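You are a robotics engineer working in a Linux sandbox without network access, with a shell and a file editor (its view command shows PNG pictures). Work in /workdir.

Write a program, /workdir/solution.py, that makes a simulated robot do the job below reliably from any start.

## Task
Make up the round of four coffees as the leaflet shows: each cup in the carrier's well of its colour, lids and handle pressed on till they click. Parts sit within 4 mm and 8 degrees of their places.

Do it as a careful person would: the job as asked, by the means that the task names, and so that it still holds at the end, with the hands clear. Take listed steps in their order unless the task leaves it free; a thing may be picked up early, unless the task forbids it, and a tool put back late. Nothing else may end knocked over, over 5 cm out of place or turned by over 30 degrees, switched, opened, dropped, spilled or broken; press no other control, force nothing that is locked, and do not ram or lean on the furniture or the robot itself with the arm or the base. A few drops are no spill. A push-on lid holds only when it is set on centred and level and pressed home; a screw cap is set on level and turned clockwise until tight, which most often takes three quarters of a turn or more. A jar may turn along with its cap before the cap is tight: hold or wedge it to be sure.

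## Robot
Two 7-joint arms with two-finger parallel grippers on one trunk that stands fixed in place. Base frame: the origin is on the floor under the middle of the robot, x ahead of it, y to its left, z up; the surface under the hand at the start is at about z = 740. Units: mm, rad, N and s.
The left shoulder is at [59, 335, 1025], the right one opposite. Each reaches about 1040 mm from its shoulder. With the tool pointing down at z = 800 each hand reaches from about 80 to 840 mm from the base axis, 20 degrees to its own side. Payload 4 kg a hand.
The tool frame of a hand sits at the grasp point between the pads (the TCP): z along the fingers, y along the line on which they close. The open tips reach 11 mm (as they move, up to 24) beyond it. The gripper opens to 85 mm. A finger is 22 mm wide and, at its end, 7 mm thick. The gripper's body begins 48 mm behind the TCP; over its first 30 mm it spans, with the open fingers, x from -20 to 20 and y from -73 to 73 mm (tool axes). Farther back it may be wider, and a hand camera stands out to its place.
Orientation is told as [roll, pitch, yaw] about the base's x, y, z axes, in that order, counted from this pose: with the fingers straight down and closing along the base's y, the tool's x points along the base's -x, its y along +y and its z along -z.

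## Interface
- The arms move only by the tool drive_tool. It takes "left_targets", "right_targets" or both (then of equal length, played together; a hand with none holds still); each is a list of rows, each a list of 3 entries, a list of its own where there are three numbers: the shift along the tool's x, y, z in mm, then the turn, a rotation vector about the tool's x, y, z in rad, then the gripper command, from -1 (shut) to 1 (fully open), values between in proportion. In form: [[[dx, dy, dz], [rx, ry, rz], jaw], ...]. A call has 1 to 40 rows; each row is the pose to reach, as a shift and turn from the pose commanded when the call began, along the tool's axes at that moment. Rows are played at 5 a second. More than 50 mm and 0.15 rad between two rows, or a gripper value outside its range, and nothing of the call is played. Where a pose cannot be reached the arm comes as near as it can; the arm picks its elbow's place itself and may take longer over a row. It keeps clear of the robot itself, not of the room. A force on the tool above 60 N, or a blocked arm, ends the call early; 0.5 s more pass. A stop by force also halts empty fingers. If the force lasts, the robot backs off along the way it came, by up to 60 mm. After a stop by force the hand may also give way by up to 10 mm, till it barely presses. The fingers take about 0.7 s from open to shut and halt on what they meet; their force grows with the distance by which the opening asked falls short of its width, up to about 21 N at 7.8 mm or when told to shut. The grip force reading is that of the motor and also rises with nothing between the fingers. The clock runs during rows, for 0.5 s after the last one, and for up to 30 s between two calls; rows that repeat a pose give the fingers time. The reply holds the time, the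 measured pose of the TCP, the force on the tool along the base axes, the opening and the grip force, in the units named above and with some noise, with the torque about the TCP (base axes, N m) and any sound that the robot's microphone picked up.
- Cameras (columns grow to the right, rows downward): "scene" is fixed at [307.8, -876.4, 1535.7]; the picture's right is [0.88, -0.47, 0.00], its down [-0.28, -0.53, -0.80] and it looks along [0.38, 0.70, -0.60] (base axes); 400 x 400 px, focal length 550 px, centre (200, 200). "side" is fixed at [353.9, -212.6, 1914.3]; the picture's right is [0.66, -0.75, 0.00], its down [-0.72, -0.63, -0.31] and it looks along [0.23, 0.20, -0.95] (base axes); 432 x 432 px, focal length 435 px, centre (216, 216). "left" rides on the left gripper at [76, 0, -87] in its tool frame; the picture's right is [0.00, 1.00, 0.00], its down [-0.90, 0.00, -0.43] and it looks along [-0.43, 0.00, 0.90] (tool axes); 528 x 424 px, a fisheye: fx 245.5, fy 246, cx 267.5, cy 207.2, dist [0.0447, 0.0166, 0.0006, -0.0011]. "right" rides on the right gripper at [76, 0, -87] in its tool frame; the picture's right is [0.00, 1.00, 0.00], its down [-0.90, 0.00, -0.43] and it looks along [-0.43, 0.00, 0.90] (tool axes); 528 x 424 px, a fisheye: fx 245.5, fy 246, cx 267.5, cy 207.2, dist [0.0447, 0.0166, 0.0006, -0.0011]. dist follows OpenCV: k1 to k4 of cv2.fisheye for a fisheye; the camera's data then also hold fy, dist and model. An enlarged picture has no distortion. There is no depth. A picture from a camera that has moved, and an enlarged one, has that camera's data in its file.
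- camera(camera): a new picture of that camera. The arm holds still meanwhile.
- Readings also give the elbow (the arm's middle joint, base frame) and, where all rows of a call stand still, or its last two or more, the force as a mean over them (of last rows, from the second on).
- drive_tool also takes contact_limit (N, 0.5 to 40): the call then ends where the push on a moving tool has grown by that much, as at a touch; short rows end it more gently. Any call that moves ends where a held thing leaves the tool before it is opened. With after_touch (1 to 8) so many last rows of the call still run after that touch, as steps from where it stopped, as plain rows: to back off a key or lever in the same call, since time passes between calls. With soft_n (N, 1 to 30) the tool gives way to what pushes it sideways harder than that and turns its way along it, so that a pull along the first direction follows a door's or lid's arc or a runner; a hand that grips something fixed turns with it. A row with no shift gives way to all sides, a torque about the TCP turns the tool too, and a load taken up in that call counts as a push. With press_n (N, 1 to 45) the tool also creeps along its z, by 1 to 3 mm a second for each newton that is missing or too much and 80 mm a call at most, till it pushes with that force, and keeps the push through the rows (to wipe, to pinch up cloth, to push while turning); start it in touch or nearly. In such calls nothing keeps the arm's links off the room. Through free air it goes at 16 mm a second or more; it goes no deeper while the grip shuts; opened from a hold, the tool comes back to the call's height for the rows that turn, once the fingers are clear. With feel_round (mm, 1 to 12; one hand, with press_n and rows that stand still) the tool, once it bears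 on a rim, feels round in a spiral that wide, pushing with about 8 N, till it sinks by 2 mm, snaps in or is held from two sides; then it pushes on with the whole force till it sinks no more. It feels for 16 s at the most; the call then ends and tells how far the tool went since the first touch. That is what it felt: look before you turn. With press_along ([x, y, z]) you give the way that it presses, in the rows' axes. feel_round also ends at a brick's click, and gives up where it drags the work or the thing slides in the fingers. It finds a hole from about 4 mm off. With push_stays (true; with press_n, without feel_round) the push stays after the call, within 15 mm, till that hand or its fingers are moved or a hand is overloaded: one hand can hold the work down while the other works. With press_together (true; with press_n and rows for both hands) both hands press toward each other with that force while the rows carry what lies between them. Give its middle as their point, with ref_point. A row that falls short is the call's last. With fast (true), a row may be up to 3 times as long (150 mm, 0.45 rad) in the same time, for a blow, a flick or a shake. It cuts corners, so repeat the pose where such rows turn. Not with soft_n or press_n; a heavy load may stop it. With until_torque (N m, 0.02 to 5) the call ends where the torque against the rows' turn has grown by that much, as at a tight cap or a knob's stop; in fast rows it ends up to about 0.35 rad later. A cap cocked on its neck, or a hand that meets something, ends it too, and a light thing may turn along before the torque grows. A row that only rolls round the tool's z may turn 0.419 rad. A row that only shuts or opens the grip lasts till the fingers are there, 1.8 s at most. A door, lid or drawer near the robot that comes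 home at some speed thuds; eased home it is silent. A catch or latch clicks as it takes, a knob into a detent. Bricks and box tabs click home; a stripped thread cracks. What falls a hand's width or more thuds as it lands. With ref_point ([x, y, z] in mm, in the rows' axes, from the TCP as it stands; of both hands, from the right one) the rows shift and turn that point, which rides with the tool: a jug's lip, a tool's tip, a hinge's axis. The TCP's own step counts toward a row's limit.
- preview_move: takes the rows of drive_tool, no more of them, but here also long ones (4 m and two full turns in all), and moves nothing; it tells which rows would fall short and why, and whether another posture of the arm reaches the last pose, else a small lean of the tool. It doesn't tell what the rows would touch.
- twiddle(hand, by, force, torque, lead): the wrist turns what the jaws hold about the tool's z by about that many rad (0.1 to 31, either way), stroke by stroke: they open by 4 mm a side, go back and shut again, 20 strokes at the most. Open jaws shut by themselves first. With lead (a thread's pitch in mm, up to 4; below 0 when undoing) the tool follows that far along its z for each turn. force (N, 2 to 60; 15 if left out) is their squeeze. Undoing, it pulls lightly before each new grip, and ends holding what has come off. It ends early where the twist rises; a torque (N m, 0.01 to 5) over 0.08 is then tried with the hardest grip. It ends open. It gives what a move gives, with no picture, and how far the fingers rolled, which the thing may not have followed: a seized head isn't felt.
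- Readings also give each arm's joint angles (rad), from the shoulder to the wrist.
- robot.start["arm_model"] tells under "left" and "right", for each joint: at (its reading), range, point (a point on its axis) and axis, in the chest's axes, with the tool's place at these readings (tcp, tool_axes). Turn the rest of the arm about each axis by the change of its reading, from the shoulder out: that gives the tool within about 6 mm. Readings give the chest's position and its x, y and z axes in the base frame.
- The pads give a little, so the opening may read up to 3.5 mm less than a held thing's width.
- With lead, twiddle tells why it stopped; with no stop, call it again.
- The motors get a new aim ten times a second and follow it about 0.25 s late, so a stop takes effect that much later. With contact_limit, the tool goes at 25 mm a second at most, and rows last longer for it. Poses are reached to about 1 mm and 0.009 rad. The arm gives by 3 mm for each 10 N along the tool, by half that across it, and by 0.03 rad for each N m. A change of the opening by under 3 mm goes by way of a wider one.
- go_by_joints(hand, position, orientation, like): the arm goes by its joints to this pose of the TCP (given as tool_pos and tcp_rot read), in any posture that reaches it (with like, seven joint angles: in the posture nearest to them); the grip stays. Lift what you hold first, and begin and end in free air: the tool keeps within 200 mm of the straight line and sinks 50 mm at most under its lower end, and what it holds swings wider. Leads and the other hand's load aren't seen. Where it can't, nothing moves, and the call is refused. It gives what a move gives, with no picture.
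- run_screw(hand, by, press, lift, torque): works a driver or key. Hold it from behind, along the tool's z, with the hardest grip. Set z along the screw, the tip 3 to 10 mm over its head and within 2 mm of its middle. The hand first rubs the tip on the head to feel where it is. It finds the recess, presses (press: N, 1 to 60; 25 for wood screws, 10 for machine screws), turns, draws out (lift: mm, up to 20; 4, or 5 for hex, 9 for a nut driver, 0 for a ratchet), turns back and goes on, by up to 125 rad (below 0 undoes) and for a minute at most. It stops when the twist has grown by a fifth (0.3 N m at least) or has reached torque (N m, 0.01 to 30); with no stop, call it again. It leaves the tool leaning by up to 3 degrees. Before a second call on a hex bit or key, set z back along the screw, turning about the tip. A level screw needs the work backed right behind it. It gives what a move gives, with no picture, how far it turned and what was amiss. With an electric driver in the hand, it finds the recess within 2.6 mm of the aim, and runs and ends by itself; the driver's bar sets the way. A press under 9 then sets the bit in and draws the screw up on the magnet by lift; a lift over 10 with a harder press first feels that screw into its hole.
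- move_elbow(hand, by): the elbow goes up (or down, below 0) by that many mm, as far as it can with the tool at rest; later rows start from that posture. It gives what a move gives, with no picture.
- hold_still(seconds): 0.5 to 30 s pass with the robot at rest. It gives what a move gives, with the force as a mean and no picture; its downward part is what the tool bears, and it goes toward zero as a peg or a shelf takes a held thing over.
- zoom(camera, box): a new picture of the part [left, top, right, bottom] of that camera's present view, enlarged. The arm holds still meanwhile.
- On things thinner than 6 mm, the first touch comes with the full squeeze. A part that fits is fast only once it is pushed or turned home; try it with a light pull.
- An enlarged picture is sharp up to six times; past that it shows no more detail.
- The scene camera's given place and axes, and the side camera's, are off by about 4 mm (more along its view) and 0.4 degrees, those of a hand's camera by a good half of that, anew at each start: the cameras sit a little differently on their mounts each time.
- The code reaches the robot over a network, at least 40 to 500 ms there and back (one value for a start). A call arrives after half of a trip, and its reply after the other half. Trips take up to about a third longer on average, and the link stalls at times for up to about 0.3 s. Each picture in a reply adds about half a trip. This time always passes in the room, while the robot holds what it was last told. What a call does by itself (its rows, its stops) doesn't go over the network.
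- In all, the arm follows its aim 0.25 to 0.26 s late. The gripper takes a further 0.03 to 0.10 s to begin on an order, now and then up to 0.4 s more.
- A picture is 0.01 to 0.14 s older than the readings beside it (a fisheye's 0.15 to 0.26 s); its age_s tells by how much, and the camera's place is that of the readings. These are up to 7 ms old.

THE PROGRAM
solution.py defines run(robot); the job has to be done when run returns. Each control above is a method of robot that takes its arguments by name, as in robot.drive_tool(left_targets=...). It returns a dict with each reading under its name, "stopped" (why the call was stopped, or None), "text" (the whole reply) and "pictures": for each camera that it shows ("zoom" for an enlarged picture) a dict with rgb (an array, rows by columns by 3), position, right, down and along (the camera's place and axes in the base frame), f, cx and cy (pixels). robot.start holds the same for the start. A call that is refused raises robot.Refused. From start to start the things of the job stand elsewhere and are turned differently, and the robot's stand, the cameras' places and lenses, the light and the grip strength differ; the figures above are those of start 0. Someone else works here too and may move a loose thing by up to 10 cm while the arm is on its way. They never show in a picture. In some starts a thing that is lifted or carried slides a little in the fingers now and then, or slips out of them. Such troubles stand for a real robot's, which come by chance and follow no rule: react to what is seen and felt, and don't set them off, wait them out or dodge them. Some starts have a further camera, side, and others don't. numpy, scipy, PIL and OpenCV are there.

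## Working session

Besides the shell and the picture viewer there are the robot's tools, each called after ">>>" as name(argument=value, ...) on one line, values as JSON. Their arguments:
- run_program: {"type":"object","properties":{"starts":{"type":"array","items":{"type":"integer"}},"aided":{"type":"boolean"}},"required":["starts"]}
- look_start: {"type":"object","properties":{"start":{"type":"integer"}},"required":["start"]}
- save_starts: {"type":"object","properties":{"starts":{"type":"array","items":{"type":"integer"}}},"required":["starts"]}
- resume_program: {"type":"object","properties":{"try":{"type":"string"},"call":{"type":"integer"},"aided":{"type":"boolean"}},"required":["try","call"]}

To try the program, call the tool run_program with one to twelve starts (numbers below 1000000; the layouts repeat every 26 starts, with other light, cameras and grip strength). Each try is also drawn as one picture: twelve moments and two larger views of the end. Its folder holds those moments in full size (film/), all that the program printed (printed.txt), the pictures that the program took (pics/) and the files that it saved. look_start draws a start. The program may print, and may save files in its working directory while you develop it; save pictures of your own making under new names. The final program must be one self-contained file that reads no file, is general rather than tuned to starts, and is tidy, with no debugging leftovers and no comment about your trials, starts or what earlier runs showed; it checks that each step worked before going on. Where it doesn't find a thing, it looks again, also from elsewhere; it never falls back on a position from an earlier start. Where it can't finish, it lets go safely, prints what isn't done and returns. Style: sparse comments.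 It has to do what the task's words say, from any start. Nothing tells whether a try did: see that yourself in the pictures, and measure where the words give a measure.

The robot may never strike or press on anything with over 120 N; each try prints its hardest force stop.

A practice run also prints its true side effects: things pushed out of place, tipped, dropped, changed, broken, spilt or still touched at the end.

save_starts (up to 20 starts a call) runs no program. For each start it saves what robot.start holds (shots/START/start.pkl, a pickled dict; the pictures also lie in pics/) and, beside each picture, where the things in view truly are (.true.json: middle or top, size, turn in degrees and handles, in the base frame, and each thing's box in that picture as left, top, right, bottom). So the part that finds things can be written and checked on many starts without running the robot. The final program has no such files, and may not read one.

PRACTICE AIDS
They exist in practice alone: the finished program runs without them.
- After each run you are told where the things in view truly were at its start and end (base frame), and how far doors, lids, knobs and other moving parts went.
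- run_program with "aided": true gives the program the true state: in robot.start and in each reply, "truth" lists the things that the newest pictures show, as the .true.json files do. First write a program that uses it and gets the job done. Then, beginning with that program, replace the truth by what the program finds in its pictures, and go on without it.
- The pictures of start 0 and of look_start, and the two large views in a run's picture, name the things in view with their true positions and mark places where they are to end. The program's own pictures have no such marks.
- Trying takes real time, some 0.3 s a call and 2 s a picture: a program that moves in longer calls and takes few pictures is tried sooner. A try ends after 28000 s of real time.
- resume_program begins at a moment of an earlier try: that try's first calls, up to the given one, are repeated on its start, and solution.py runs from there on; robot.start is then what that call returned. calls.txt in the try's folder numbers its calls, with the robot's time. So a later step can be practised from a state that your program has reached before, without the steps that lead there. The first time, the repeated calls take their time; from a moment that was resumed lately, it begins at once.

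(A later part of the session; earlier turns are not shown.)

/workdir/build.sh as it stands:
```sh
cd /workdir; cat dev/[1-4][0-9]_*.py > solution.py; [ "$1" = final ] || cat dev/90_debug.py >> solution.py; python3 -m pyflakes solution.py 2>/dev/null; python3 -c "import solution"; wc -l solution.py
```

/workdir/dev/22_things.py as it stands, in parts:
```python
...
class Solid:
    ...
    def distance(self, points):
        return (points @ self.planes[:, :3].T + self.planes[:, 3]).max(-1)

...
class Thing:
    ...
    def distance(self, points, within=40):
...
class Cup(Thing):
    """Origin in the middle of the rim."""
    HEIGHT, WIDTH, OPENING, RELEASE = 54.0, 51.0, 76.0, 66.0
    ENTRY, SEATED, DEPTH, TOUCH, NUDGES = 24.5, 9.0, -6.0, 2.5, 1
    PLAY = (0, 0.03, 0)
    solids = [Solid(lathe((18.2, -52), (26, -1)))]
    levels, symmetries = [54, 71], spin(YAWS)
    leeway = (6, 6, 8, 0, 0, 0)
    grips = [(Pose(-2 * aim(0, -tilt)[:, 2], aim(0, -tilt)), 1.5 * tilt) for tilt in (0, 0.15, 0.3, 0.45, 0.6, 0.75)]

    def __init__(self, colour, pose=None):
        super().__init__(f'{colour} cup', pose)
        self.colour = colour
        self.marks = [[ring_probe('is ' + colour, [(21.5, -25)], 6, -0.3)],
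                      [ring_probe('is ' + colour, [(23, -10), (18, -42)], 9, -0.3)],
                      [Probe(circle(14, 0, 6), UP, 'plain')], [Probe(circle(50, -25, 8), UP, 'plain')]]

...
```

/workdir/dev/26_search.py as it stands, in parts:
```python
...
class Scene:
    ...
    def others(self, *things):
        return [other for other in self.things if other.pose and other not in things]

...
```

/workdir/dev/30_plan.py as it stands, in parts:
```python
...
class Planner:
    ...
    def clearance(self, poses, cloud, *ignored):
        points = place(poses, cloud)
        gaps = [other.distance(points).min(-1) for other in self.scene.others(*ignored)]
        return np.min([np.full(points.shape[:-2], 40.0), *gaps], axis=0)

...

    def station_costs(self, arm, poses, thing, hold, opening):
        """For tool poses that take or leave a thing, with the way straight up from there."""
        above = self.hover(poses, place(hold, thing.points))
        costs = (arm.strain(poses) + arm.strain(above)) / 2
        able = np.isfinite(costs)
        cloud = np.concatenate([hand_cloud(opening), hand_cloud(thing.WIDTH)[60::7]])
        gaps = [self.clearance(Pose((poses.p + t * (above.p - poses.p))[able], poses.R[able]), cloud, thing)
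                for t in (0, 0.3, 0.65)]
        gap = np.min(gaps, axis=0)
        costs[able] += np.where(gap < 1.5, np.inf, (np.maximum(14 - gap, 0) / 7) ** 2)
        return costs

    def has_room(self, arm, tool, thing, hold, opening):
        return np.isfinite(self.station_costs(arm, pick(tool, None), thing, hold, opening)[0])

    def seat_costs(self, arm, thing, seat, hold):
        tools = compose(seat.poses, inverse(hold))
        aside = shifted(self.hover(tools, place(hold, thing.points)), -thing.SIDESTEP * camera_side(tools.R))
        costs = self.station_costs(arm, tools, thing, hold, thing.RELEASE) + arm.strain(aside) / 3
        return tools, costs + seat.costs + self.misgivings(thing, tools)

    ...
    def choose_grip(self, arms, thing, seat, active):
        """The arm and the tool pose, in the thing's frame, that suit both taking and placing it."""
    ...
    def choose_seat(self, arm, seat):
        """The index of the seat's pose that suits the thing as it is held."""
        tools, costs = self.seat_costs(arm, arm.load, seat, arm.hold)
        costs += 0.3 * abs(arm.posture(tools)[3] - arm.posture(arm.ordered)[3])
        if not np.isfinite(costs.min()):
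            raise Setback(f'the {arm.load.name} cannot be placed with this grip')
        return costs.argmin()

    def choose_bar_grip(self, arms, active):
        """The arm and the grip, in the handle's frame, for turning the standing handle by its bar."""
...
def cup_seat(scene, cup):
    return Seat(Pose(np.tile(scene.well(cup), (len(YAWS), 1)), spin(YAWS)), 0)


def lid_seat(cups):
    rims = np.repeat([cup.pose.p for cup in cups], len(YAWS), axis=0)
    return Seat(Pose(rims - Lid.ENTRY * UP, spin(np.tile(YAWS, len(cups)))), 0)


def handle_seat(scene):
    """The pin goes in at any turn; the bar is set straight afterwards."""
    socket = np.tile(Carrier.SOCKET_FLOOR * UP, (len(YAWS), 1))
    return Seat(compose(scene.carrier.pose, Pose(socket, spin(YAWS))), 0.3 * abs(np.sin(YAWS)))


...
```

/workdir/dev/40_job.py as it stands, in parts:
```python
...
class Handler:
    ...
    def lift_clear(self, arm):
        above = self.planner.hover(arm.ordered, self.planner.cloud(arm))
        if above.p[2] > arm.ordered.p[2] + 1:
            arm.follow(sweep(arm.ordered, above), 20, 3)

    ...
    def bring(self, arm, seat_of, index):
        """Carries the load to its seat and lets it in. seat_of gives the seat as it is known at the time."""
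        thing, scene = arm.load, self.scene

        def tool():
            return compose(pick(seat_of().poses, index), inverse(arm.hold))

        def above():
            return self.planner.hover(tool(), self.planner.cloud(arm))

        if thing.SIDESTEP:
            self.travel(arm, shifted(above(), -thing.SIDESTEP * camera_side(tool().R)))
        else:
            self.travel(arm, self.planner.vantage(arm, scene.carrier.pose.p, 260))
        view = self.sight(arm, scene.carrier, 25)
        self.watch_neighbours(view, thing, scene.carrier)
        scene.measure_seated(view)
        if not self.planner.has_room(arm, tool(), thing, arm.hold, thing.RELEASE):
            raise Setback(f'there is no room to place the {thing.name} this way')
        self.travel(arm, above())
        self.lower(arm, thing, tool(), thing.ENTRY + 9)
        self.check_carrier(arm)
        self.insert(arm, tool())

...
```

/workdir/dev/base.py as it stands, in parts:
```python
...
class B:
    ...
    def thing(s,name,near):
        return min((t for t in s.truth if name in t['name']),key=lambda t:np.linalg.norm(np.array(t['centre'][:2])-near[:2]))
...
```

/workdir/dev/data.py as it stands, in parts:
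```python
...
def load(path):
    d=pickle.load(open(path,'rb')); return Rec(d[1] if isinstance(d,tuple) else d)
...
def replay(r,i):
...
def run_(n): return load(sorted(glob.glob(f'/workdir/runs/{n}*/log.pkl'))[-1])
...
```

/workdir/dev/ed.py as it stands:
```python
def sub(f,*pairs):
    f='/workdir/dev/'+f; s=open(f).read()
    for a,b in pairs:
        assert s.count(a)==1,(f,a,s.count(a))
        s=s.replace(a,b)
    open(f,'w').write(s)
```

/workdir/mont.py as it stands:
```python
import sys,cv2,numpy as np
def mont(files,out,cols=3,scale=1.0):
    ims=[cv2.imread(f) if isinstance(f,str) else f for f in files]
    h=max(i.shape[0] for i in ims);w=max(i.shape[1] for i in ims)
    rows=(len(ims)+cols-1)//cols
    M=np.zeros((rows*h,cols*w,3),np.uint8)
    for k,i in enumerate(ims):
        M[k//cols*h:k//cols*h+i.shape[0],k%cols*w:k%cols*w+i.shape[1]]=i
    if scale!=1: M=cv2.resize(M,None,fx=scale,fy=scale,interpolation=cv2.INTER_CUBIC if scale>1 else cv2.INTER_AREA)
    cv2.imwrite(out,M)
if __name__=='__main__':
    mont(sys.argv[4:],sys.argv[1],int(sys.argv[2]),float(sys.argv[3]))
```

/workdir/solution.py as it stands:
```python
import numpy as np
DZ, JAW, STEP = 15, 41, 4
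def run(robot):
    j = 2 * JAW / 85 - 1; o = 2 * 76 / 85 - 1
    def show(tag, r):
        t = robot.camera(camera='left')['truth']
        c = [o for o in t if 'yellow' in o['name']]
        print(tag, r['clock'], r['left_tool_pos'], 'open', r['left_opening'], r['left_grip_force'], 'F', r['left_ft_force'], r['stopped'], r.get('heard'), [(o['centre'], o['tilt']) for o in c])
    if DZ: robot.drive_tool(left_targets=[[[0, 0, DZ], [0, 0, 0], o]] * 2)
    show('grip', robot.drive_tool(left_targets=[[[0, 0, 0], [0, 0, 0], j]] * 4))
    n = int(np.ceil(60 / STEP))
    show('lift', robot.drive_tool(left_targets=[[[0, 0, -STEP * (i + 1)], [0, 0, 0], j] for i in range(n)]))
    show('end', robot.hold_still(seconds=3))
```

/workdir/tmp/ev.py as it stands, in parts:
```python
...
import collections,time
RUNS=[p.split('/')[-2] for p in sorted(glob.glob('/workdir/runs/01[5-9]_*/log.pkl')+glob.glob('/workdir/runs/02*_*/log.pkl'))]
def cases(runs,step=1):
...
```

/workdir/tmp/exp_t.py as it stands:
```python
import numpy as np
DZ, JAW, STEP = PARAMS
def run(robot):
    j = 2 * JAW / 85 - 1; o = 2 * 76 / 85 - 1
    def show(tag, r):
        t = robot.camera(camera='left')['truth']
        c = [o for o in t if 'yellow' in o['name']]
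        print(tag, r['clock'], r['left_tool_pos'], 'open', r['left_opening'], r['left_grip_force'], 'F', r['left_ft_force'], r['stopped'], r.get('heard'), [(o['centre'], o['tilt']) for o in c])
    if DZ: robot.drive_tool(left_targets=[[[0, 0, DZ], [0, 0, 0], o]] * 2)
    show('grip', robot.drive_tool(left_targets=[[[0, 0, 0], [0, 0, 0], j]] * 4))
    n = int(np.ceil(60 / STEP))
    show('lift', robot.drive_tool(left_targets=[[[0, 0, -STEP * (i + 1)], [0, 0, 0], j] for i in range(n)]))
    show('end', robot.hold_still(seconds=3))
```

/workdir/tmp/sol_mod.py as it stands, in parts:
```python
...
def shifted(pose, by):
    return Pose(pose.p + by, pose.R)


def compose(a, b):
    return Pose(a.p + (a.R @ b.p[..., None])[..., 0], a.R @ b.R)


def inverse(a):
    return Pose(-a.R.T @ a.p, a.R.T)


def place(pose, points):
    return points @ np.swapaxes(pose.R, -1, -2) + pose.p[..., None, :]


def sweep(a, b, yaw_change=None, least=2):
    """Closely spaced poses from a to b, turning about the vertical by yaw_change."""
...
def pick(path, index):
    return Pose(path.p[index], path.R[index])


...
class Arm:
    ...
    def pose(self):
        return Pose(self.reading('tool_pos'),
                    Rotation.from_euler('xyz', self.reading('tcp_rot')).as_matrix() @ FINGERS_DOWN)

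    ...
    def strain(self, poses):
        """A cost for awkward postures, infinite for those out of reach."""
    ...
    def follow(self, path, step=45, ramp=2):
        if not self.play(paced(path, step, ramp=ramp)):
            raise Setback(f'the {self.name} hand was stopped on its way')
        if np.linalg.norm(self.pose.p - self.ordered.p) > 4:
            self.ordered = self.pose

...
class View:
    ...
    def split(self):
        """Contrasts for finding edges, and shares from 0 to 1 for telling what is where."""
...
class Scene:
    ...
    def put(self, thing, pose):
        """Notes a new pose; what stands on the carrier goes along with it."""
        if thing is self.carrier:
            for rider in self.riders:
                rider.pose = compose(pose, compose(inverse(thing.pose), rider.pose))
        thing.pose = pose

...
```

```bash
cd /workdir && sed -i "s/    show('end', robot.hold_still(seconds=3))/    show('up', robot.drive_tool(left_targets=[[[0, 0, -10 * (i + 1)], [0, 0, 0], j] for i in range(5)]))\n    show('over', robot.drive_tool(left_targets=[[[-20 * (i + 1), 0, 0], [0, 0, 0], j] for i in range(10)]))\n    show('end', robot.hold_still(seconds=3))/" tmp/exp_t.py && sed 's/= PARAMS/= 15, 0, 20/' tmp/exp_t.py > solution.py
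```

```text
(no output)
```

>>> resume_program(try="019_start30", call=165, aided=true)

```text
start 30: the program ran to its end; ended at 232 s after 11 calls; force stops 0; side effects: round cup yellow is still touched; picture: runs/026_start30/film.png
truly, at the start (base frame, mm): cup carrier middle [631.0, -36.0, 755.0], turned -103.0 degrees; red espresso cup middle [453.0, 150.0, 767.0], turned 79.0 degrees; green espresso cup middle [765.0, 215.0, 767.0], turned 138.0 degrees; blue espresso cup middle [488.0, 280.0, 767.0], turned -31.0 degrees; yellow espresso cup middle [479.0, 66.0, 767.0], turned -97.0 degrees; espresso lid middle [414.0, -71.0, 748.0], turned 114.0 degrees; espresso lid middle [656.0, -202.0, 748.0], turned 109.0 degrees; espresso lid middle [720.0, -407.0, 748.0], turned 38.0 degrees; espresso lid middle [504.0, -463.0, 748.0], turned -141.0 degrees; carrier handle middle [489.0, -304.0, 748.0], turned -15.0 degrees
truly, at the end (base frame, mm): cup carrier middle [631.0, -36.0, 755.0], turned -103.0 degrees; red espresso cup middle [686.0, -1.0, 774.0], turned 57.0 degrees; green espresso cup middle [665.0, -90.0, 774.0], turned 116.0 degrees; blue espresso cup middle [597.0, 20.0, 774.0], turned -55.0 degrees; yellow espresso cup middle [590.0, 233.0, 876.0], turned -97.0 degrees; espresso lid middle [414.0, -71.0, 748.0], turned 114.0 degrees; espresso lid middle [656.0, -202.0, 748.0], turned 109.0 degrees; espresso lid middle [720.0, -407.0, 748.0], turned 38.0 degrees; espresso lid middle [504.0, -463.0, 748.0], turned -141.0 degrees; carrier handle middle [489.0, -304.0, 748.0], turned -15.0 degrees; leaflet middle [873.0, -65.0, 873.0], turned -82.0 degrees
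grip 222.3 [479.5, 66.6, 783.5] open 49.1 22.7 F [-0.4, -0.6, 3.1] None None [([479.0, 66.0, 767.0], 0)]
lift 223.7 [480.0, 68.1, 842.1] open 49.1 22.7 F [-0.4, 0.5, -0.1] None None [([479.0, 68.0, 826.0], 0)]
up 225.4 [481.6, 67.3, 893.3] open 49.1 22.9 F [0.0, 0.2, -0.1] None None [([481.0, 67.0, 877.0], 0)]
over 228.3 [590.5, 233.5, 892.3] open 49.1 22.4 F [0.0, 0.5, -1.5] None None [([590.0, 233.0, 876.0], 0)]
end 232.0 [590.4, 233.1, 892.5] open 49.1 22.8 F [0.1, 0.5, 0.0] None None [([590.0, 233.0, 876.0], 0)]
```

```bash
cd /workdir && sed 's/= PARAMS/= 12, 41, 4/' tmp/exp_t.py > solution.py
```

```text
(no output)
```

>>> resume_program(try="019_start30", call=165, aided=true)

```text
start 30: the program ran to its end; ended at 234 s after 11 calls; force stops 0; side effects: round cup yellow is still touched; picture: runs/027_start30/film.png
truly, at the start (base frame, mm): cup carrier middle [631.0, -36.0, 755.0], turned -103.0 degrees; red espresso cup middle [453.0, 150.0, 767.0], turned 79.0 degrees; green espresso cup middle [765.0, 215.0, 767.0], turned 138.0 degrees; blue espresso cup middle [488.0, 280.0, 767.0], turned -31.0 degrees; yellow espresso cup middle [479.0, 66.0, 767.0], turned -97.0 degrees; espresso lid middle [414.0, -71.0, 748.0], turned 114.0 degrees; espresso lid middle [656.0, -202.0, 748.0], turned 109.0 degrees; espresso lid middle [720.0, -407.0, 748.0], turned 38.0 degrees; espresso lid middle [504.0, -463.0, 748.0], turned -141.0 degrees; carrier handle middle [489.0, -304.0, 748.0], turned -15.0 degrees
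truly, at the end (base frame, mm): cup carrier middle [631.0, -36.0, 755.0], turned -103.0 degrees; red espresso cup middle [686.0, -1.0, 774.0], turned 57.0 degrees; green espresso cup middle [665.0, -90.0, 774.0], turned 116.0 degrees; blue espresso cup middle [597.0, 20.0, 774.0], turned -55.0 degrees; yellow espresso cup middle [591.0, 231.0, 877.0], turned -97.0 degrees; espresso lid middle [414.0, -71.0, 748.0], turned 114.0 degrees; espresso lid middle [656.0, -202.0, 748.0], turned 109.0 degrees; espresso lid middle [720.0, -407.0, 748.0], turned 38.0 degrees; espresso lid middle [504.0, -463.0, 748.0], turned -141.0 degrees; carrier handle middle [489.0, -304.0, 748.0], turned -15.0 degrees; leaflet middle [873.0, -65.0, 873.0], turned -82.0 degrees
grip 222.3 [479.0, 66.4, 786.1] open 49.1 22.4 F [0.6, -0.1, -0.1] None None [([478.0, 65.0, 767.0], 0)]
lift 226.1 [478.5, 66.2, 844.6] open 49.1 21.9 F [-0.2, 0.6, -0.3] None None [([479.0, 64.0, 827.0], 2)]
up 227.8 [480.9, 67.2, 895.2] open 49.1 22.0 F [0.2, -0.9, 0.1] None None [([481.0, 66.0, 877.0], 2)]
over 230.5 [590.0, 232.5, 894.4] open 49.1 22.3 F [-0.2, -0.6, -0.2] None None [([590.0, 231.0, 877.0], 2)]
end 234.2 [590.6, 233.4, 895.5] open 49.1 22.3 F [0.1, 0.5, 0.0] None None [([591.0, 231.0, 877.0], 2)]
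```

```bash
cd /workdir && export PYTHONPATH=dev:tmp:$PYTHONPATH OMP_NUM_THREADS=1 OPENBLAS_NUM_THREADS=1 && python3 - <<'E'
from ed import sub
sub('22_things.py',("= 24.5, 9.0, -6.0, 2.5, 1","= 24.5, 13.0, -4.0, 2.5, 1"),
("    grips = [(Pose(-2 * aim(0, -tilt)[:, 2], aim(0, -tilt)), 1.5 * tilt) for tilt in (0, 0.15, 0.3, 0.45, 0.6, 0.75)]",
 "    # High on the pads the rim is held securely; the fingertips then land on the well just before the cup does.\n    grips = [(Pose(12 * aim(0, -tilt)[:, 2], aim(0, -tilt)), 1.5 * tilt) for tilt in (0, 0.15, 0.3, 0.45, 0.6, 0.75)]"))
sub('40_job.py',("arm.follow(sweep(arm.ordered, above), 20, 3)","arm.follow(sweep(arm.ordered, above), 8 if arm.load else 20, 3)"))
E
sed -n 1,60p tmp/p.py
```

```text
from data import *
import time
rng=np.random.default_rng(int(sys.argv[1])); MOVE=float(sys.argv[2]); bad=0
for i in range(20):
    r=shot(i); TT=truth(r); T=things_of(TT); sc=Scene(); pl=Planner(sc); arms=list(r.arms.values())
    sc.views=[r.view(k) for k in range(len(r.log))]
    sc.find(sc.leaflet,sc.views)
    lids=[t for t in T if isinstance(t,Lid)]
    for t in sc.things:
        m=[o for o in T if o.name==t.name]
        if isinstance(t,Lid): t.pose=lids.pop().pose if lids else None
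        elif m: t.pose=m[0].pose
    for t in sc.things:
        if MOVE and t.pose and t is not sc.leaflet:
            old=t.pose
            for k in range(30):
                a=rng.uniform(0,7); t.pose=shifted(old,MOVE*np.array([np.cos(a),np.sin(a),0]))
                if min(o.distance(place(t.pose,t.points)).min() for o in sc.others(t))>10: break
            else: t.pose=old
    out=[]; act=None; t0=time.time()
    far=lambda t:-min(np.linalg.norm(t.pose.p-a.shoulder) for a in arms)
    def go(t,seat):
        global act,bad
        try:
            a,g=pl.choose_grip(arms,t,seat,act); act=a; tool=compose(t.pose,g); a.load,a.hold=t,inverse(g); a.ordered=tool; k=pl.choose_seat(a,seat); a.load=None
            out.append(f"{a.name[0]}{np.degrees(np.arccos(-tool.R[2,2])):.0f}°{pl.last_cost:.1f}"+(f' k{k}' if t is sc.handle else ''))
        except Setback as e: out.append(f'FAIL{t.pose.p[:2].round()}'); bad+=1
        t.pose=pick(seat.poses,0)
    for c in sc.cups:
        if c.pose: go(c,cup_seat(sc,c))
    out.append('|')
    for l,c in zip(sorted([l for l in sc.lids if l.pose],key=far),sorted([c for c in sc.cups if c.pose],key=lambda c:-np.linalg.norm(c.pose.p-arms[1].shoulder))): go(l,lid_seat(sc,c))
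    out.append('|')
    if sc.handle.pose: go(sc.handle,handle_seat(sc))
    print(i,sc.carrier.pose.p[:2].round(),round(np.degrees(yaw_of(sc.carrier.pose.R))),'L' if sc.leaflet.pose else '-',*out,f'{time.time()-t0:.0f}s')
print(bad)
```

```bash
cd /workdir && export PYTHONPATH=dev:tmp:$PYTHONPATH OMP_NUM_THREADS=1 OPENBLAS_NUM_THREADS=1 && cat > tmp/p2.py <<'E'
# planner feasibility on the seen layouts, with things moved at random
from data import *
import time,re
rng=np.random.default_rng(int(sys.argv[1])); MOVE=float(sys.argv[2]); CAR=float(sys.argv[3]); bad=0; tot=0
runs={}
for p in sorted(glob.glob('/workdir/runs/01[5-9]_*/log.pkl')): runs[int(p.split('start')[1].split('/')[0])%26]=p.split('/')[-2]
for lay,name in sorted(runs.items()):
    r=run_(name); first=next(i for i,l in enumerate(r.log) if all(np.any(x[0]) for x in l['arms'].values()))
    sc,a,v=replay(r,first); pl=Planner(sc); arms=list(r.arms.values()); sc.views=[]
    def shove(t,d):
        old=t.pose
        for k in range(30):
            an=rng.uniform(0,7); sc.put(t,shifted(old,rng.uniform(.4,1)*d*np.array([np.cos(an),np.sin(an),0])))
            if min(o.distance(place(t.pose,t.points)).min() for o in sc.others(t,*sc.riders*(t is sc.carrier)))>10 and t.pose.p[0]>400: return
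        sc.put(t,old)
    out=[]; act=arms[0]; t0=time.time()
    if CAR: shove(sc.carrier,CAR)
    def go(t,seat):
        global act,bad,tot
        tot+=1
        if MOVE: shove(t,MOVE)
        try:
            a,g=pl.choose_grip(arms,t,seat,act); act=a; tool=compose(t.pose,g); a.load,a.hold=t,inverse(g); a.ordered=tool; k=pl.choose_seat(a,seat); a.load=None
            out.append(f"{a.name[0]}{np.degrees(np.arccos(-tool.R[2,2])):.0f}")
        except Setback as e: out.append(f'FAIL{t.pose.p[:2].round()}'); bad+=1; k=0
        t.pose=pick(seat.poses,k); sc.riders.append(t); return k
    if not all(t.pose for t in sc.things): print(lay,'missing',[t.name for t in sc.things if not t.pose]); continue
    for c in sc.cups: go(c,cup_seat(sc,c))
    out.append('|'); cups=list(sc.cups)
    for l in sorted(sc.lids,key=lambda l:-np.linalg.norm(l.pose.p)): cups.pop(go(l,lid_seat(cups))//32)
    out.append('|'); go(sc.handle,handle_seat(sc))
    try: pl.choose_bar_grip(arms,act)
    except Setback: out.append('BARFAIL'); bad+=1
    if 'FAIL' in ''.join(out) or not (MOVE or CAR): print(lay,sc.carrier.pose.p[:2].round(),*out,f'{time.time()-t0:.0f}s',flush=True)
print('bad',bad,'of',tot)
E
python3 tmp/p2.py 0 0 0; python3 tmp/p2.py 1 100 0;  python3 tmp/p2.py 2 0 100
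cat > tmp/mv.py <<'E'
from data import *
for p in sorted(glob.glob('/workdir/runs/%s*/log.pkl'%sys.argv[1])):
    r=load(p); seen={}
    for i,l in enumerate(r.log):
        for o in l['truth'] or []:
            if 'lid' in o['name']: continue
            c=np.array(o['centre']); b=seen.get(o['name'])
            if b is not None and np.linalg.norm(c-b[0])>8 and c[2] in (748,755,767,785,769,783) and b[0][2] in (748,755,767,785,769,783): print(p.split('/')[-2],i,o['name'],b[0],c,round(np.linalg.norm(c-b[0])),b[1],o['yaw'])
            seen[o['name']]=c,o['yaw']
E
python3 tmp/mv.py '01[4-9]'
```

```text
0 [672.   1.] l43 l34 l26 l26 | r34 r0 r9 r0 | r32 5s
1 [646. -42.] l26 l26 r34 r34 | r26 r0 r0 r9 | r32 6s
2 [598.   7.] r34 r34 r26 r34 | r9 r9 rnan rnan | r32 6s
3 [689. -88.] r43 r26 r34 l43 | r0 r0 r9 r9 | r32 6s
4 [631. -36.] r34 l43 r34 r26 | rnan r0 rnan r9 | r32 6s
5 [534. -96.] l26 r34 l34 l34 | r0 r0 r9 r0 | r32 7s
6 [665.  10.] l43 r34 r43 r43 | r34 rnan rnan r9 | r32 5s
7 [623.  -8.] l34 l34 l34 l26 | r26 r0 r0 r0 | r32 6s
8 [634. -56.] l34 l26 l34 l26 | r9 l9 r0 r0 | r32 7s
9 [ 597. -109.] l26 l26 l34 l34 | r0 r0 r9 r0 | r32 6s
10 [526.  41.] l26 l26 r34 r43 | r17 r0 r9 rnan | r32 7s
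11 [605.   7.] l34 l34 l26 r34 | r17 r9 r0 rnan | r38 5s
12 [414. -53.] l34 l34 l26 l17 | r26 rnan r0 rnan | r38 6s
13 [ 696. -132.] r43 r34 r34 r34 | r0 r0 r0 r9 | r32 5s
14 [446. -59.] l26 l34 l26 l26 | r26 r0 r0 r0 | r32 6s
15 [636. -31.] l34 r43 l34 l43 | r0 r0 r0 r9 | r32 6s
16 [632.   2.] r34 r43 r34 r34 | rnan r0 r0 lnan | r32 6s
17 [487.  56.] l26 l26 l26 l26 | r17 l0 lnan l9 | r32 6s
18 [642. -19.] l34 l43 l26 r34 | rnan r0 r0 r9 | r32 6s
19 [496. 137.] l26 r34 l26 r43 | r26 r9 rnan r0 | r32 5s
bad 0 of 180
bad 0 of 180
bad 0 of 180/workdir/tmp/p2.py:24: RuntimeWarning: invalid value encountered in arccos
  out.append(f"{a.name[0]}{np.degrees(np.arccos(-tool.R[2,2])):.0f}")
/workdir/tmp/p2.py:24: RuntimeWarning: invalid value encountered in arccos
  out.append(f"{a.name[0]}{np.degrees(np.arccos(-tool.R[2,2])):.0f}")
/workdir/tmp/p2.py:24: RuntimeWarning: invalid value encountered in arccos
  out.append(f"{a.name[0]}{np.degrees(np.arccos(-tool.R[2,2])):.0f}")
```

```bash
cd /workdir && export PYTHONPATH=dev:tmp:$PYTHONPATH OMP_NUM_THREADS=1 OPENBLAS_NUM_THREADS=1 && python3 - <<'E'
from ed import sub
sub('30_plan.py',("def station_costs(self, arm, poses, thing, hold, opening):","def station_costs(self, arm, poses, thing, hold, opening, *ignored):"),
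("        gaps = [self.clearance(Pose((poses.p + t * (above.p - poses.p))[able], poses.R[able]), cloud, thing)\n                for t in (0, 0.3, 0.65)]\n        gap = np.min(gaps, axis=0)\n",
 "        ways = [Pose((poses.p + t * (above.p - poses.p))[able], poses.R[able]) for t in (0, 0.3, 0.65)]\n        gap = np.min([self.clearance(way, cloud, thing, *ignored) for way in ways], axis=0)\n"),
("    def has_room(self, arm, tool, thing, hold, opening):\n        return np.isfinite(self.station_costs(arm, pick(tool, None), thing, hold, opening)[0])",
 "    def has_room(self, arm, tool, *station):\n        return np.isfinite(self.station_costs(arm, pick(tool, None), *station)[0])"),
("hold, thing.RELEASE) + arm.strain(aside) / 3\n        return tools, costs + seat.costs","hold, thing.RELEASE, self.scene.carrier)\n        return tools, costs + arm.strain(aside) / 3 + seat.costs"))
sub('40_job.py',("thing, arm.hold, thing.RELEASE):","thing, arm.hold, thing.RELEASE, scene.carrier):"))
E
sed -i 's/np.arccos(-tool.R\[2,2\])/np.arccos(min(1,-tool.R[2,2]))/' tmp/p2.py; python3 tmp/p2.py 0 0 0; python3 tmp/p2.py 1 100 100; sh build.sh
```

```text
0 [672.   1.] l17 l17 l0 l0 | r34 r0 r9 r0 | r32 3s
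1 [646. -42.] l0 r9 r9 l9 | r26 r0 r0 r9 | r32 4s
2 [598.   7.] l0 l9 l0 l0 | r9 r9 r0 r0 | r32 4s
3 [689. -88.] r17 r9 r0 l17 | r0 r0 r9 r9 | r32 4s
4 [631. -36.] l9 l17 l0 l0 | r0 r0 r0 r9 | r32 5s
5 [534. -96.] l0 l0 l0 l9 | r0 r0 r9 r0 | r32 5s
6 [665.  10.] l26 r9 l0 l0 | r34 r0 r0 r9 | r32 4s
7 [623.  -8.] l0 l9 r0 r9 | r26 r0 r0 r0 | r32 3s
8 [634. -56.] l9 r0 l0 l0 | r9 l9 r0 r0 | r32 4s
9 [ 597. -109.] l9 l17 l0 l0 | r0 r0 r9 r0 | r32 4s
10 [526.  41.] l0 l0 l0 l0 | r17 r0 r9 r0 | r32 4s
11 [605.   7.] l9 l0 l0 l0 | r17 r9 r0 r0 | r38 4s
12 [414. -53.] l0 l9 l0 l0 | r26 r0 r0 r0 | r38 4s
13 [ 696. -132.] l26 r9 l9 r0 | r0 r0 r0 r9 | r32 4s
14 [446. -59.] l0 l17 l9 l0 | r26 r0 r0 r0 | r32 4s
15 [636. -31.] l0 l0 l0 l17 | r0 r0 r0 r9 | r32 4s
16 [632.   2.] l0 l9 l0 r9 | r0 r0 r0 l0 | r32 4s
17 [487.  56.] l9 l0 l0 l0 | r17 l0 l0 l9 | r32 4s
18 [642. -19.] l0 l9 l0 r0 | r0 r0 r0 r9 | r32 4s
19 [496. 137.] l9 l0 l0 l0 | r26 r9 r0 r0 | r32 4s
bad 0 of 180
0 [724.  83.] l17 l17 l0 l0 | r34 r9 r17 l17 | r38 BARFAIL 3s
12 [437. -95.] l0 l9 l0 l0 | r17 r0 r0 r0 | FAIL[ 729. -260.] 4s
bad 2 of 180
1568 solution.py
```

>>> run_program(starts=[30,31,6,2,38,39,40,41], aided=true)

```text
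start 30: the program ran to its end; ended at 573 s after 423 calls; force stops 0; side effects: none; picture: runs/028_start30/film.png
truly, at the start (base frame, mm): cup carrier middle [631.0, -36.0, 755.0], turned -103.0 degrees; red espresso cup middle [453.0, 150.0, 767.0], turned 79.0 degrees; green espresso cup middle [765.0, 215.0, 767.0], turned 138.0 degrees; blue espresso cup middle [488.0, 280.0, 767.0], turned -31.0 degrees; yellow espresso cup middle [479.0, 66.0, 767.0], turned -97.0 degrees; espresso lid middle [414.0, -71.0, 748.0], turned 114.0 degrees; espresso lid middle [656.0, -202.0, 748.0], turned 109.0 degrees; espresso lid middle [720.0, -407.0, 748.0], turned 38.0 degrees; espresso lid middle [504.0, -463.0, 748.0], turned -141.0 degrees; carrier handle middle [489.0, -304.0, 748.0], turned -15.0 degrees
truly, at the end (base frame, mm): cup carrier middle [632.0, -34.0, 755.0], turned -103.0 degrees; red espresso cup middle [687.0, 1.0, 774.0], turned 70.0 degrees; green espresso cup middle [668.0, -89.0, 774.0], turned 118.0 degrees; blue espresso cup middle [597.0, 22.0, 774.0], turned -55.0 degrees; yellow espresso cup middle [576.0, -68.0, 774.0], turned -116.0 degrees; espresso lid middle [687.0, 1.0, 803.0], turned 136.0 degrees; espresso lid middle [597.0, 22.0, 803.0], turned 132.0 degrees; espresso lid middle [576.0, -68.0, 803.0], turned 71.0 degrees; espresso lid middle [668.0, -89.0, 803.0], turned -110.0 degrees; carrier handle middle [632.0, -34.0, 811.0], turned 77.0 degrees
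The round is made up.

start 31: the program ran to its end; ended at 631 s after 412 calls; force stops 0; side effects: none; picture: runs/028_start31/film.png
truly, at the start (base frame, mm): cup carrier middle [534.0, -96.0, 755.0], turned -14.0 degrees; red espresso cup middle [559.0, 178.0, 785.0], turned -157.0 degrees; green espresso cup middle [508.0, 312.0, 767.0], turned -155.0 degrees; blue espresso cup middle [656.0, 166.0, 785.0], turned 90.0 degrees; yellow espresso cup middle [666.0, 248.0, 785.0], turned -153.0 degrees; espresso lid middle [700.0, -189.0, 748.0], turned -19.0 degrees; espresso lid middle [626.0, -408.0, 748.0], turned 17.0 degrees; espresso lid middle [704.0, -29.0, 748.0], turned -162.0 degrees; espresso lid middle [634.0, -283.0, 748.0], turned 162.0 degrees; carrier handle middle [478.0, -315.0, 748.0], turned -22.0 degrees
truly, at the end (base frame, mm): cup carrier middle [533.0, -96.0, 755.0], turned -14.0 degrees; red espresso cup middle [499.0, -40.0, 774.0], turned -167.0 degrees; green espresso cup middle [587.0, -63.0, 774.0], turned 173.0 degrees; blue espresso cup middle [477.0, -131.0, 774.0], turned 56.0 degrees; yellow espresso cup middle [566.0, -150.0, 774.0], turned 176.0 degrees; espresso lid middle [499.0, -40.0, 803.0], turned 6.0 degrees; espresso lid middle [477.0, -131.0, 803.0], turned 48.0 degrees; espresso lid middle [587.0, -63.0, 803.0], turned -163.0 degrees; espresso lid middle [566.0, -150.0, 803.0], turned 174.0 degrees; carrier handle middle [533.0, -96.0, 811.0], turned -14.0 degrees
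Trying again: the right hand was stopped on its way.
The round is made up.

start 6: the program ran to its end; ended at 685 s after 541 calls; force stops 0; side effects: none; picture: runs/028_start6/film.png
truly, at the start (base frame, mm): cup carrier middle [665.0, 10.0, 755.0], turned -90.0 degrees; red espresso cup middle [804.0, 66.0, 767.0], turned -132.0 degrees; green espresso cup middle [492.0, 121.0, 767.0], turned -56.0 degrees; blue espresso cup middle [545.0, 294.0, 767.0], turned 95.0 degrees; yellow espresso cup middle [646.0, 322.0, 785.0], turned 33.0 degrees; espresso lid middle [499.0, -36.0, 748.0], turned -73.0 degrees; espresso lid middle [509.0, -329.0, 748.0], turned 32.0 degrees; espresso lid middle [673.0, -207.0, 748.0], turned -9.0 degrees; espresso lid middle [934.0, -261.0, 748.0], turned -168.0 degrees; carrier handle middle [551.0, -184.0, 748.0], turned 13.0 degrees
truly, at the end (base frame, mm): cup carrier middle [665.0, 10.0, 755.0], turned -90.0 degrees; red espresso cup middle [711.0, 57.0, 774.0], turned -111.0 degrees; green espresso cup middle [712.0, -36.0, 774.0], turned -78.0 degrees; blue espresso cup middle [619.0, 56.0, 774.0], turned 71.0 degrees; yellow espresso cup middle [619.0, -38.0, 774.0], turned -1.0 degrees; espresso lid middle [712.0, -36.0, 803.0], turned -70.0 degrees; espresso lid middle [619.0, -38.0, 803.0], turned 54.0 degrees; espresso lid middle [619.0, 56.0, 803.0], turned 14.0 degrees; espresso lid middle [688.0, -292.0, 748.0], turned 83.0 degrees; carrier handle middle [551.0, -184.0, 748.0], turned 13.0 degrees; ring burr middle [575.0, -825.0, 751.0], turned -90.0 degrees
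Trying again: the right hand was stopped on its way.
Trying again: the lid did not go into its place.
Trying again: the lid did not go into its place.
Trying again: the lid did not go into its place.
Trying again: the lid is not where it was.
Trying again: the lid is not where it was.
Trying again: the lid is not where it was.
Trying again: the lid is not where it was.
Trying again: the lid is not where it was.
Giving up: the lid is not where it was.
Not done: the red cup has no lid pressed on; the handle is not pressed home.

start 2: the program ran to its end; ended at 631 s after 378 calls; force stops 0; side effects: none; picture: runs/028_start2/film.png
truly, at the start (base frame, mm): cup carrier middle [598.0, 7.0, 755.0], turned -90.0 degrees; red espresso cup middle [479.0, 148.0, 767.0], turned -17.0 degrees; green espresso cup middle [744.0, 101.0, 767.0], turned 105.0 degrees; blue espresso cup middle [437.0, 16.0, 767.0], turned -154.0 degrees; yellow espresso cup middle [506.0, 399.0, 767.0], turned 178.0 degrees; espresso lid middle [788.0, -326.0, 748.0], turned 104.0 degrees; espresso lid middle [530.0, -361.0, 748.0], turned -1.0 degrees; espresso lid middle [741.0, -131.0, 748.0], turned 175.0 degrees; espresso lid middle [613.0, -188.0, 748.0], turned 141.0 degrees; carrier handle middle [445.0, -182.0, 748.0], turned -22.0 degrees
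truly, at the end (base frame, mm): cup carrier middle [597.0, 6.0, 755.0], turned -90.0 degrees; red espresso cup middle [642.0, 53.0, 774.0], turned -25.0 degrees; green espresso cup middle [642.0, -39.0, 774.0], turned 93.0 degrees; blue espresso cup middle [550.0, 51.0, 774.0], turned -135.0 degrees; yellow espresso cup middle [550.0, -39.0, 774.0], turned 135.0 degrees; espresso lid middle [550.0, 51.0, 803.0], turned 137.0 degrees; espresso lid middle [550.0, -39.0, 803.0], turned 32.0 degrees; espresso lid middle [642.0, -39.0, 803.0], turned -174.0 degrees; espresso lid middle [642.0, 53.0, 803.0], turned 158.0 degrees; carrier handle middle [597.0, 6.0, 811.0], turned 91.0 degrees; ring burr middle [525.0, -825.0, 751.0], turned -90.0 degrees
The round is made up.

start 38: the program ran to its end; ended at 608 s after 382 calls; force stops 0; side effects: none; picture: runs/028_start38/film.png
truly, at the start (base frame, mm): cup carrier middle [414.0, -53.0, 755.0], turned -152.0 degrees; red espresso cup middle [666.0, 302.0, 785.0], turned 174.0 degrees; green espresso cup middle [764.0, 288.0, 767.0], turned -135.0 degrees; blue espresso cup middle [676.0, 221.0, 785.0], turned 122.0 degrees; yellow espresso cup middle [456.0, 149.0, 767.0], turned 98.0 degrees; espresso lid middle [652.0, -3.0, 748.0], turned -53.0 degrees; espresso lid middle [888.0, -313.0, 748.0], turned -74.0 degrees; espresso lid middle [533.0, -301.0, 748.0], turned 173.0 degrees; espresso lid middle [653.0, -404.0, 748.0], turned 93.0 degrees; carrier handle middle [662.0, -278.0, 748.0], turned 12.0 degrees
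truly, at the end (base frame, mm): cup carrier middle [414.0, -53.0, 755.0], turned -152.0 degrees; red espresso cup middle [476.0, -73.0, 774.0], turned 130.0 degrees; green espresso cup middle [395.0, -115.0, 774.0], turned -179.0 degrees; blue espresso cup middle [434.0, 9.0, 774.0], turned 88.0 degrees; yellow espresso cup middle [352.0, -33.0, 774.0], turned 77.0 degrees; espresso lid middle [352.0, -33.0, 803.0], turned -42.0 degrees; espresso lid middle [434.0, 9.0, 803.0], turned 5.0 degrees; espresso lid middle [395.0, -115.0, 803.0], turned -153.0 degrees; espresso lid middle [476.0, -73.0, 803.0], turned 127.0 degrees; carrier handle middle [414.0, -53.0, 811.0], turned 28.0 degrees
The round is made up.

start 39: the program ran to its end; ended at 597 s after 372 calls; force stops 0; side effects: none; picture: runs/028_start39/film.png
truly, at the start (base frame, mm): cup carrier middle [696.0, -132.0, 755.0], turned -94.0 degrees; red espresso cup middle [561.0, 315.0, 767.0], turned 39.0 degrees; green espresso cup middle [475.0, 96.0, 767.0], turned 24.0 degrees; blue espresso cup middle [659.0, 243.0, 785.0], turned -6.0 degrees; yellow espresso cup middle [599.0, 90.0, 785.0], turned 98.0 degrees; espresso lid middle [624.0, -324.0, 748.0], turned -3.0 degrees; espresso lid middle [539.0, -108.0, 748.0], turned -177.0 degrees; espresso lid middle [750.0, -311.0, 748.0], turned 35.0 degrees; espresso lid middle [736.0, -483.0, 748.0], turned -163.0 degrees; carrier handle middle [412.0, -199.0, 748.0], turned 28.0 degrees; leaflet middle [912.0, -77.0, 873.0], turned -89.0 degrees
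truly, at the end (base frame, mm): cup carrier middle [694.0, -132.0, 755.0], turned -94.0 degrees; red espresso cup middle [743.0, -89.0, 774.0], turned -15.0 degrees; green espresso cup middle [736.0, -181.0, 774.0], turned -4.0 degrees; blue espresso cup middle [650.0, -84.0, 774.0], turned -32.0 degrees; yellow espresso cup middle [645.0, -174.0, 774.0], turned 73.0 degrees; espresso lid middle [736.0, -181.0, 803.0], turned 8.0 degrees; espresso lid middle [743.0, -89.0, 803.0], turned 172.0 degrees; espresso lid middle [645.0, -174.0, 803.0], turned 47.0 degrees; espresso lid middle [650.0, -84.0, 803.0], turned -130.0 degrees; carrier handle middle [694.0, -132.0, 811.0], turned 86.0 degrees
The round is made up.

start 40: the program ran to its end; ended at 557 s after 381 calls; force stops 0; side effects: none; picture: runs/028_start40/film.png
truly, at the start (base frame, mm): cup carrier middle [446.0, -59.0, 755.0], turned -105.0 degrees; red espresso cup middle [573.0, 124.0, 785.0], turned 51.0 degrees; green espresso cup middle [719.0, -47.0, 767.0], turned 141.0 degrees; blue espresso cup middle [754.0, 259.0, 767.0], turned -157.0 degrees; yellow espresso cup middle [533.0, 318.0, 767.0], turned 78.0 degrees; espresso lid middle [603.0, -108.0, 748.0], turned -34.0 degrees; espresso lid middle [680.0, -318.0, 748.0], turned 97.0 degrees; espresso lid middle [865.0, -392.0, 748.0], turned 96.0 degrees; espresso lid middle [574.0, -490.0, 748.0], turned -28.0 degrees; carrier handle middle [444.0, -280.0, 748.0], turned 9.0 degrees
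truly, at the end (base frame, mm): cup carrier middle [446.0, -59.0, 755.0], turned -105.0 degrees; red espresso cup middle [502.0, -28.0, 774.0], turned 38.0 degrees; green espresso cup middle [477.0, -115.0, 774.0], turned 143.0 degrees; blue espresso cup middle [412.0, -3.0, 774.0], turned 159.0 degrees; yellow espresso cup middle [388.0, -91.0, 774.0], turned 33.0 degrees; espresso lid middle [388.0, -91.0, 803.0], turned -22.0 degrees; espresso lid middle [477.0, -115.0, 803.0], turned 120.0 degrees; espresso lid middle [502.0, -28.0, 803.0], turned 163.0 degrees; espresso lid middle [412.0, -3.0, 803.0], turned 26.0 degrees; carrier handle middle [446.0, -59.0, 811.0], turned 75.0 degrees
Trying again: the lid has moved.
The round is made up.

start 41: the program ran to its end; ended at 524 s after 378 calls; force stops 0; side effects: none; picture: runs/028_start41/film.png
truly, at the start (base frame, mm): cup carrier middle [637.0, -31.0, 755.0], turned 4.0 degrees; red espresso cup middle [750.0, 309.0, 767.0], turned 87.0 degrees; green espresso cup middle [534.0, 248.0, 785.0], turned -112.0 degrees; blue espresso cup middle [488.0, -136.0, 783.0], turned 146.0 degrees; yellow espresso cup middle [760.0, 202.0, 767.0], turned 52.0 degrees; espresso lid middle [748.0, -460.0, 748.0], turned 108.0 degrees; espresso lid middle [655.0, -322.0, 748.0], turned -82.0 degrees; espresso lid middle [483.0, -114.0, 748.0], turned -99.0 degrees; espresso lid middle [596.0, -412.0, 748.0], turned -116.0 degrees; carrier handle middle [446.0, -257.0, 748.0], turned -22.0 degrees
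truly, at the end (base frame, mm): cup carrier middle [637.0, -32.0, 755.0], turned 4.0 degrees; red espresso cup middle [589.0, 11.0, 774.0], turned 50.0 degrees; green espresso cup middle [679.0, 17.0, 774.0], turned -120.0 degrees; blue espresso cup middle [594.0, -82.0, 774.0], turned 158.0 degrees; yellow espresso cup middle [687.0, -74.0, 774.0], turned 31.0 degrees; espresso lid middle [594.0, -82.0, 803.0], turned 143.0 degrees; espresso lid middle [589.0, 11.0, 803.0], turned -50.0 degrees; espresso lid middle [679.0, 17.0, 803.0], turned -100.0 degrees; espresso lid middle [687.0, -74.0, 803.0], turned -84.0 degrees; carrier handle middle [637.0, -32.0, 811.0], turned 5.0 degrees
The round is made up.
```

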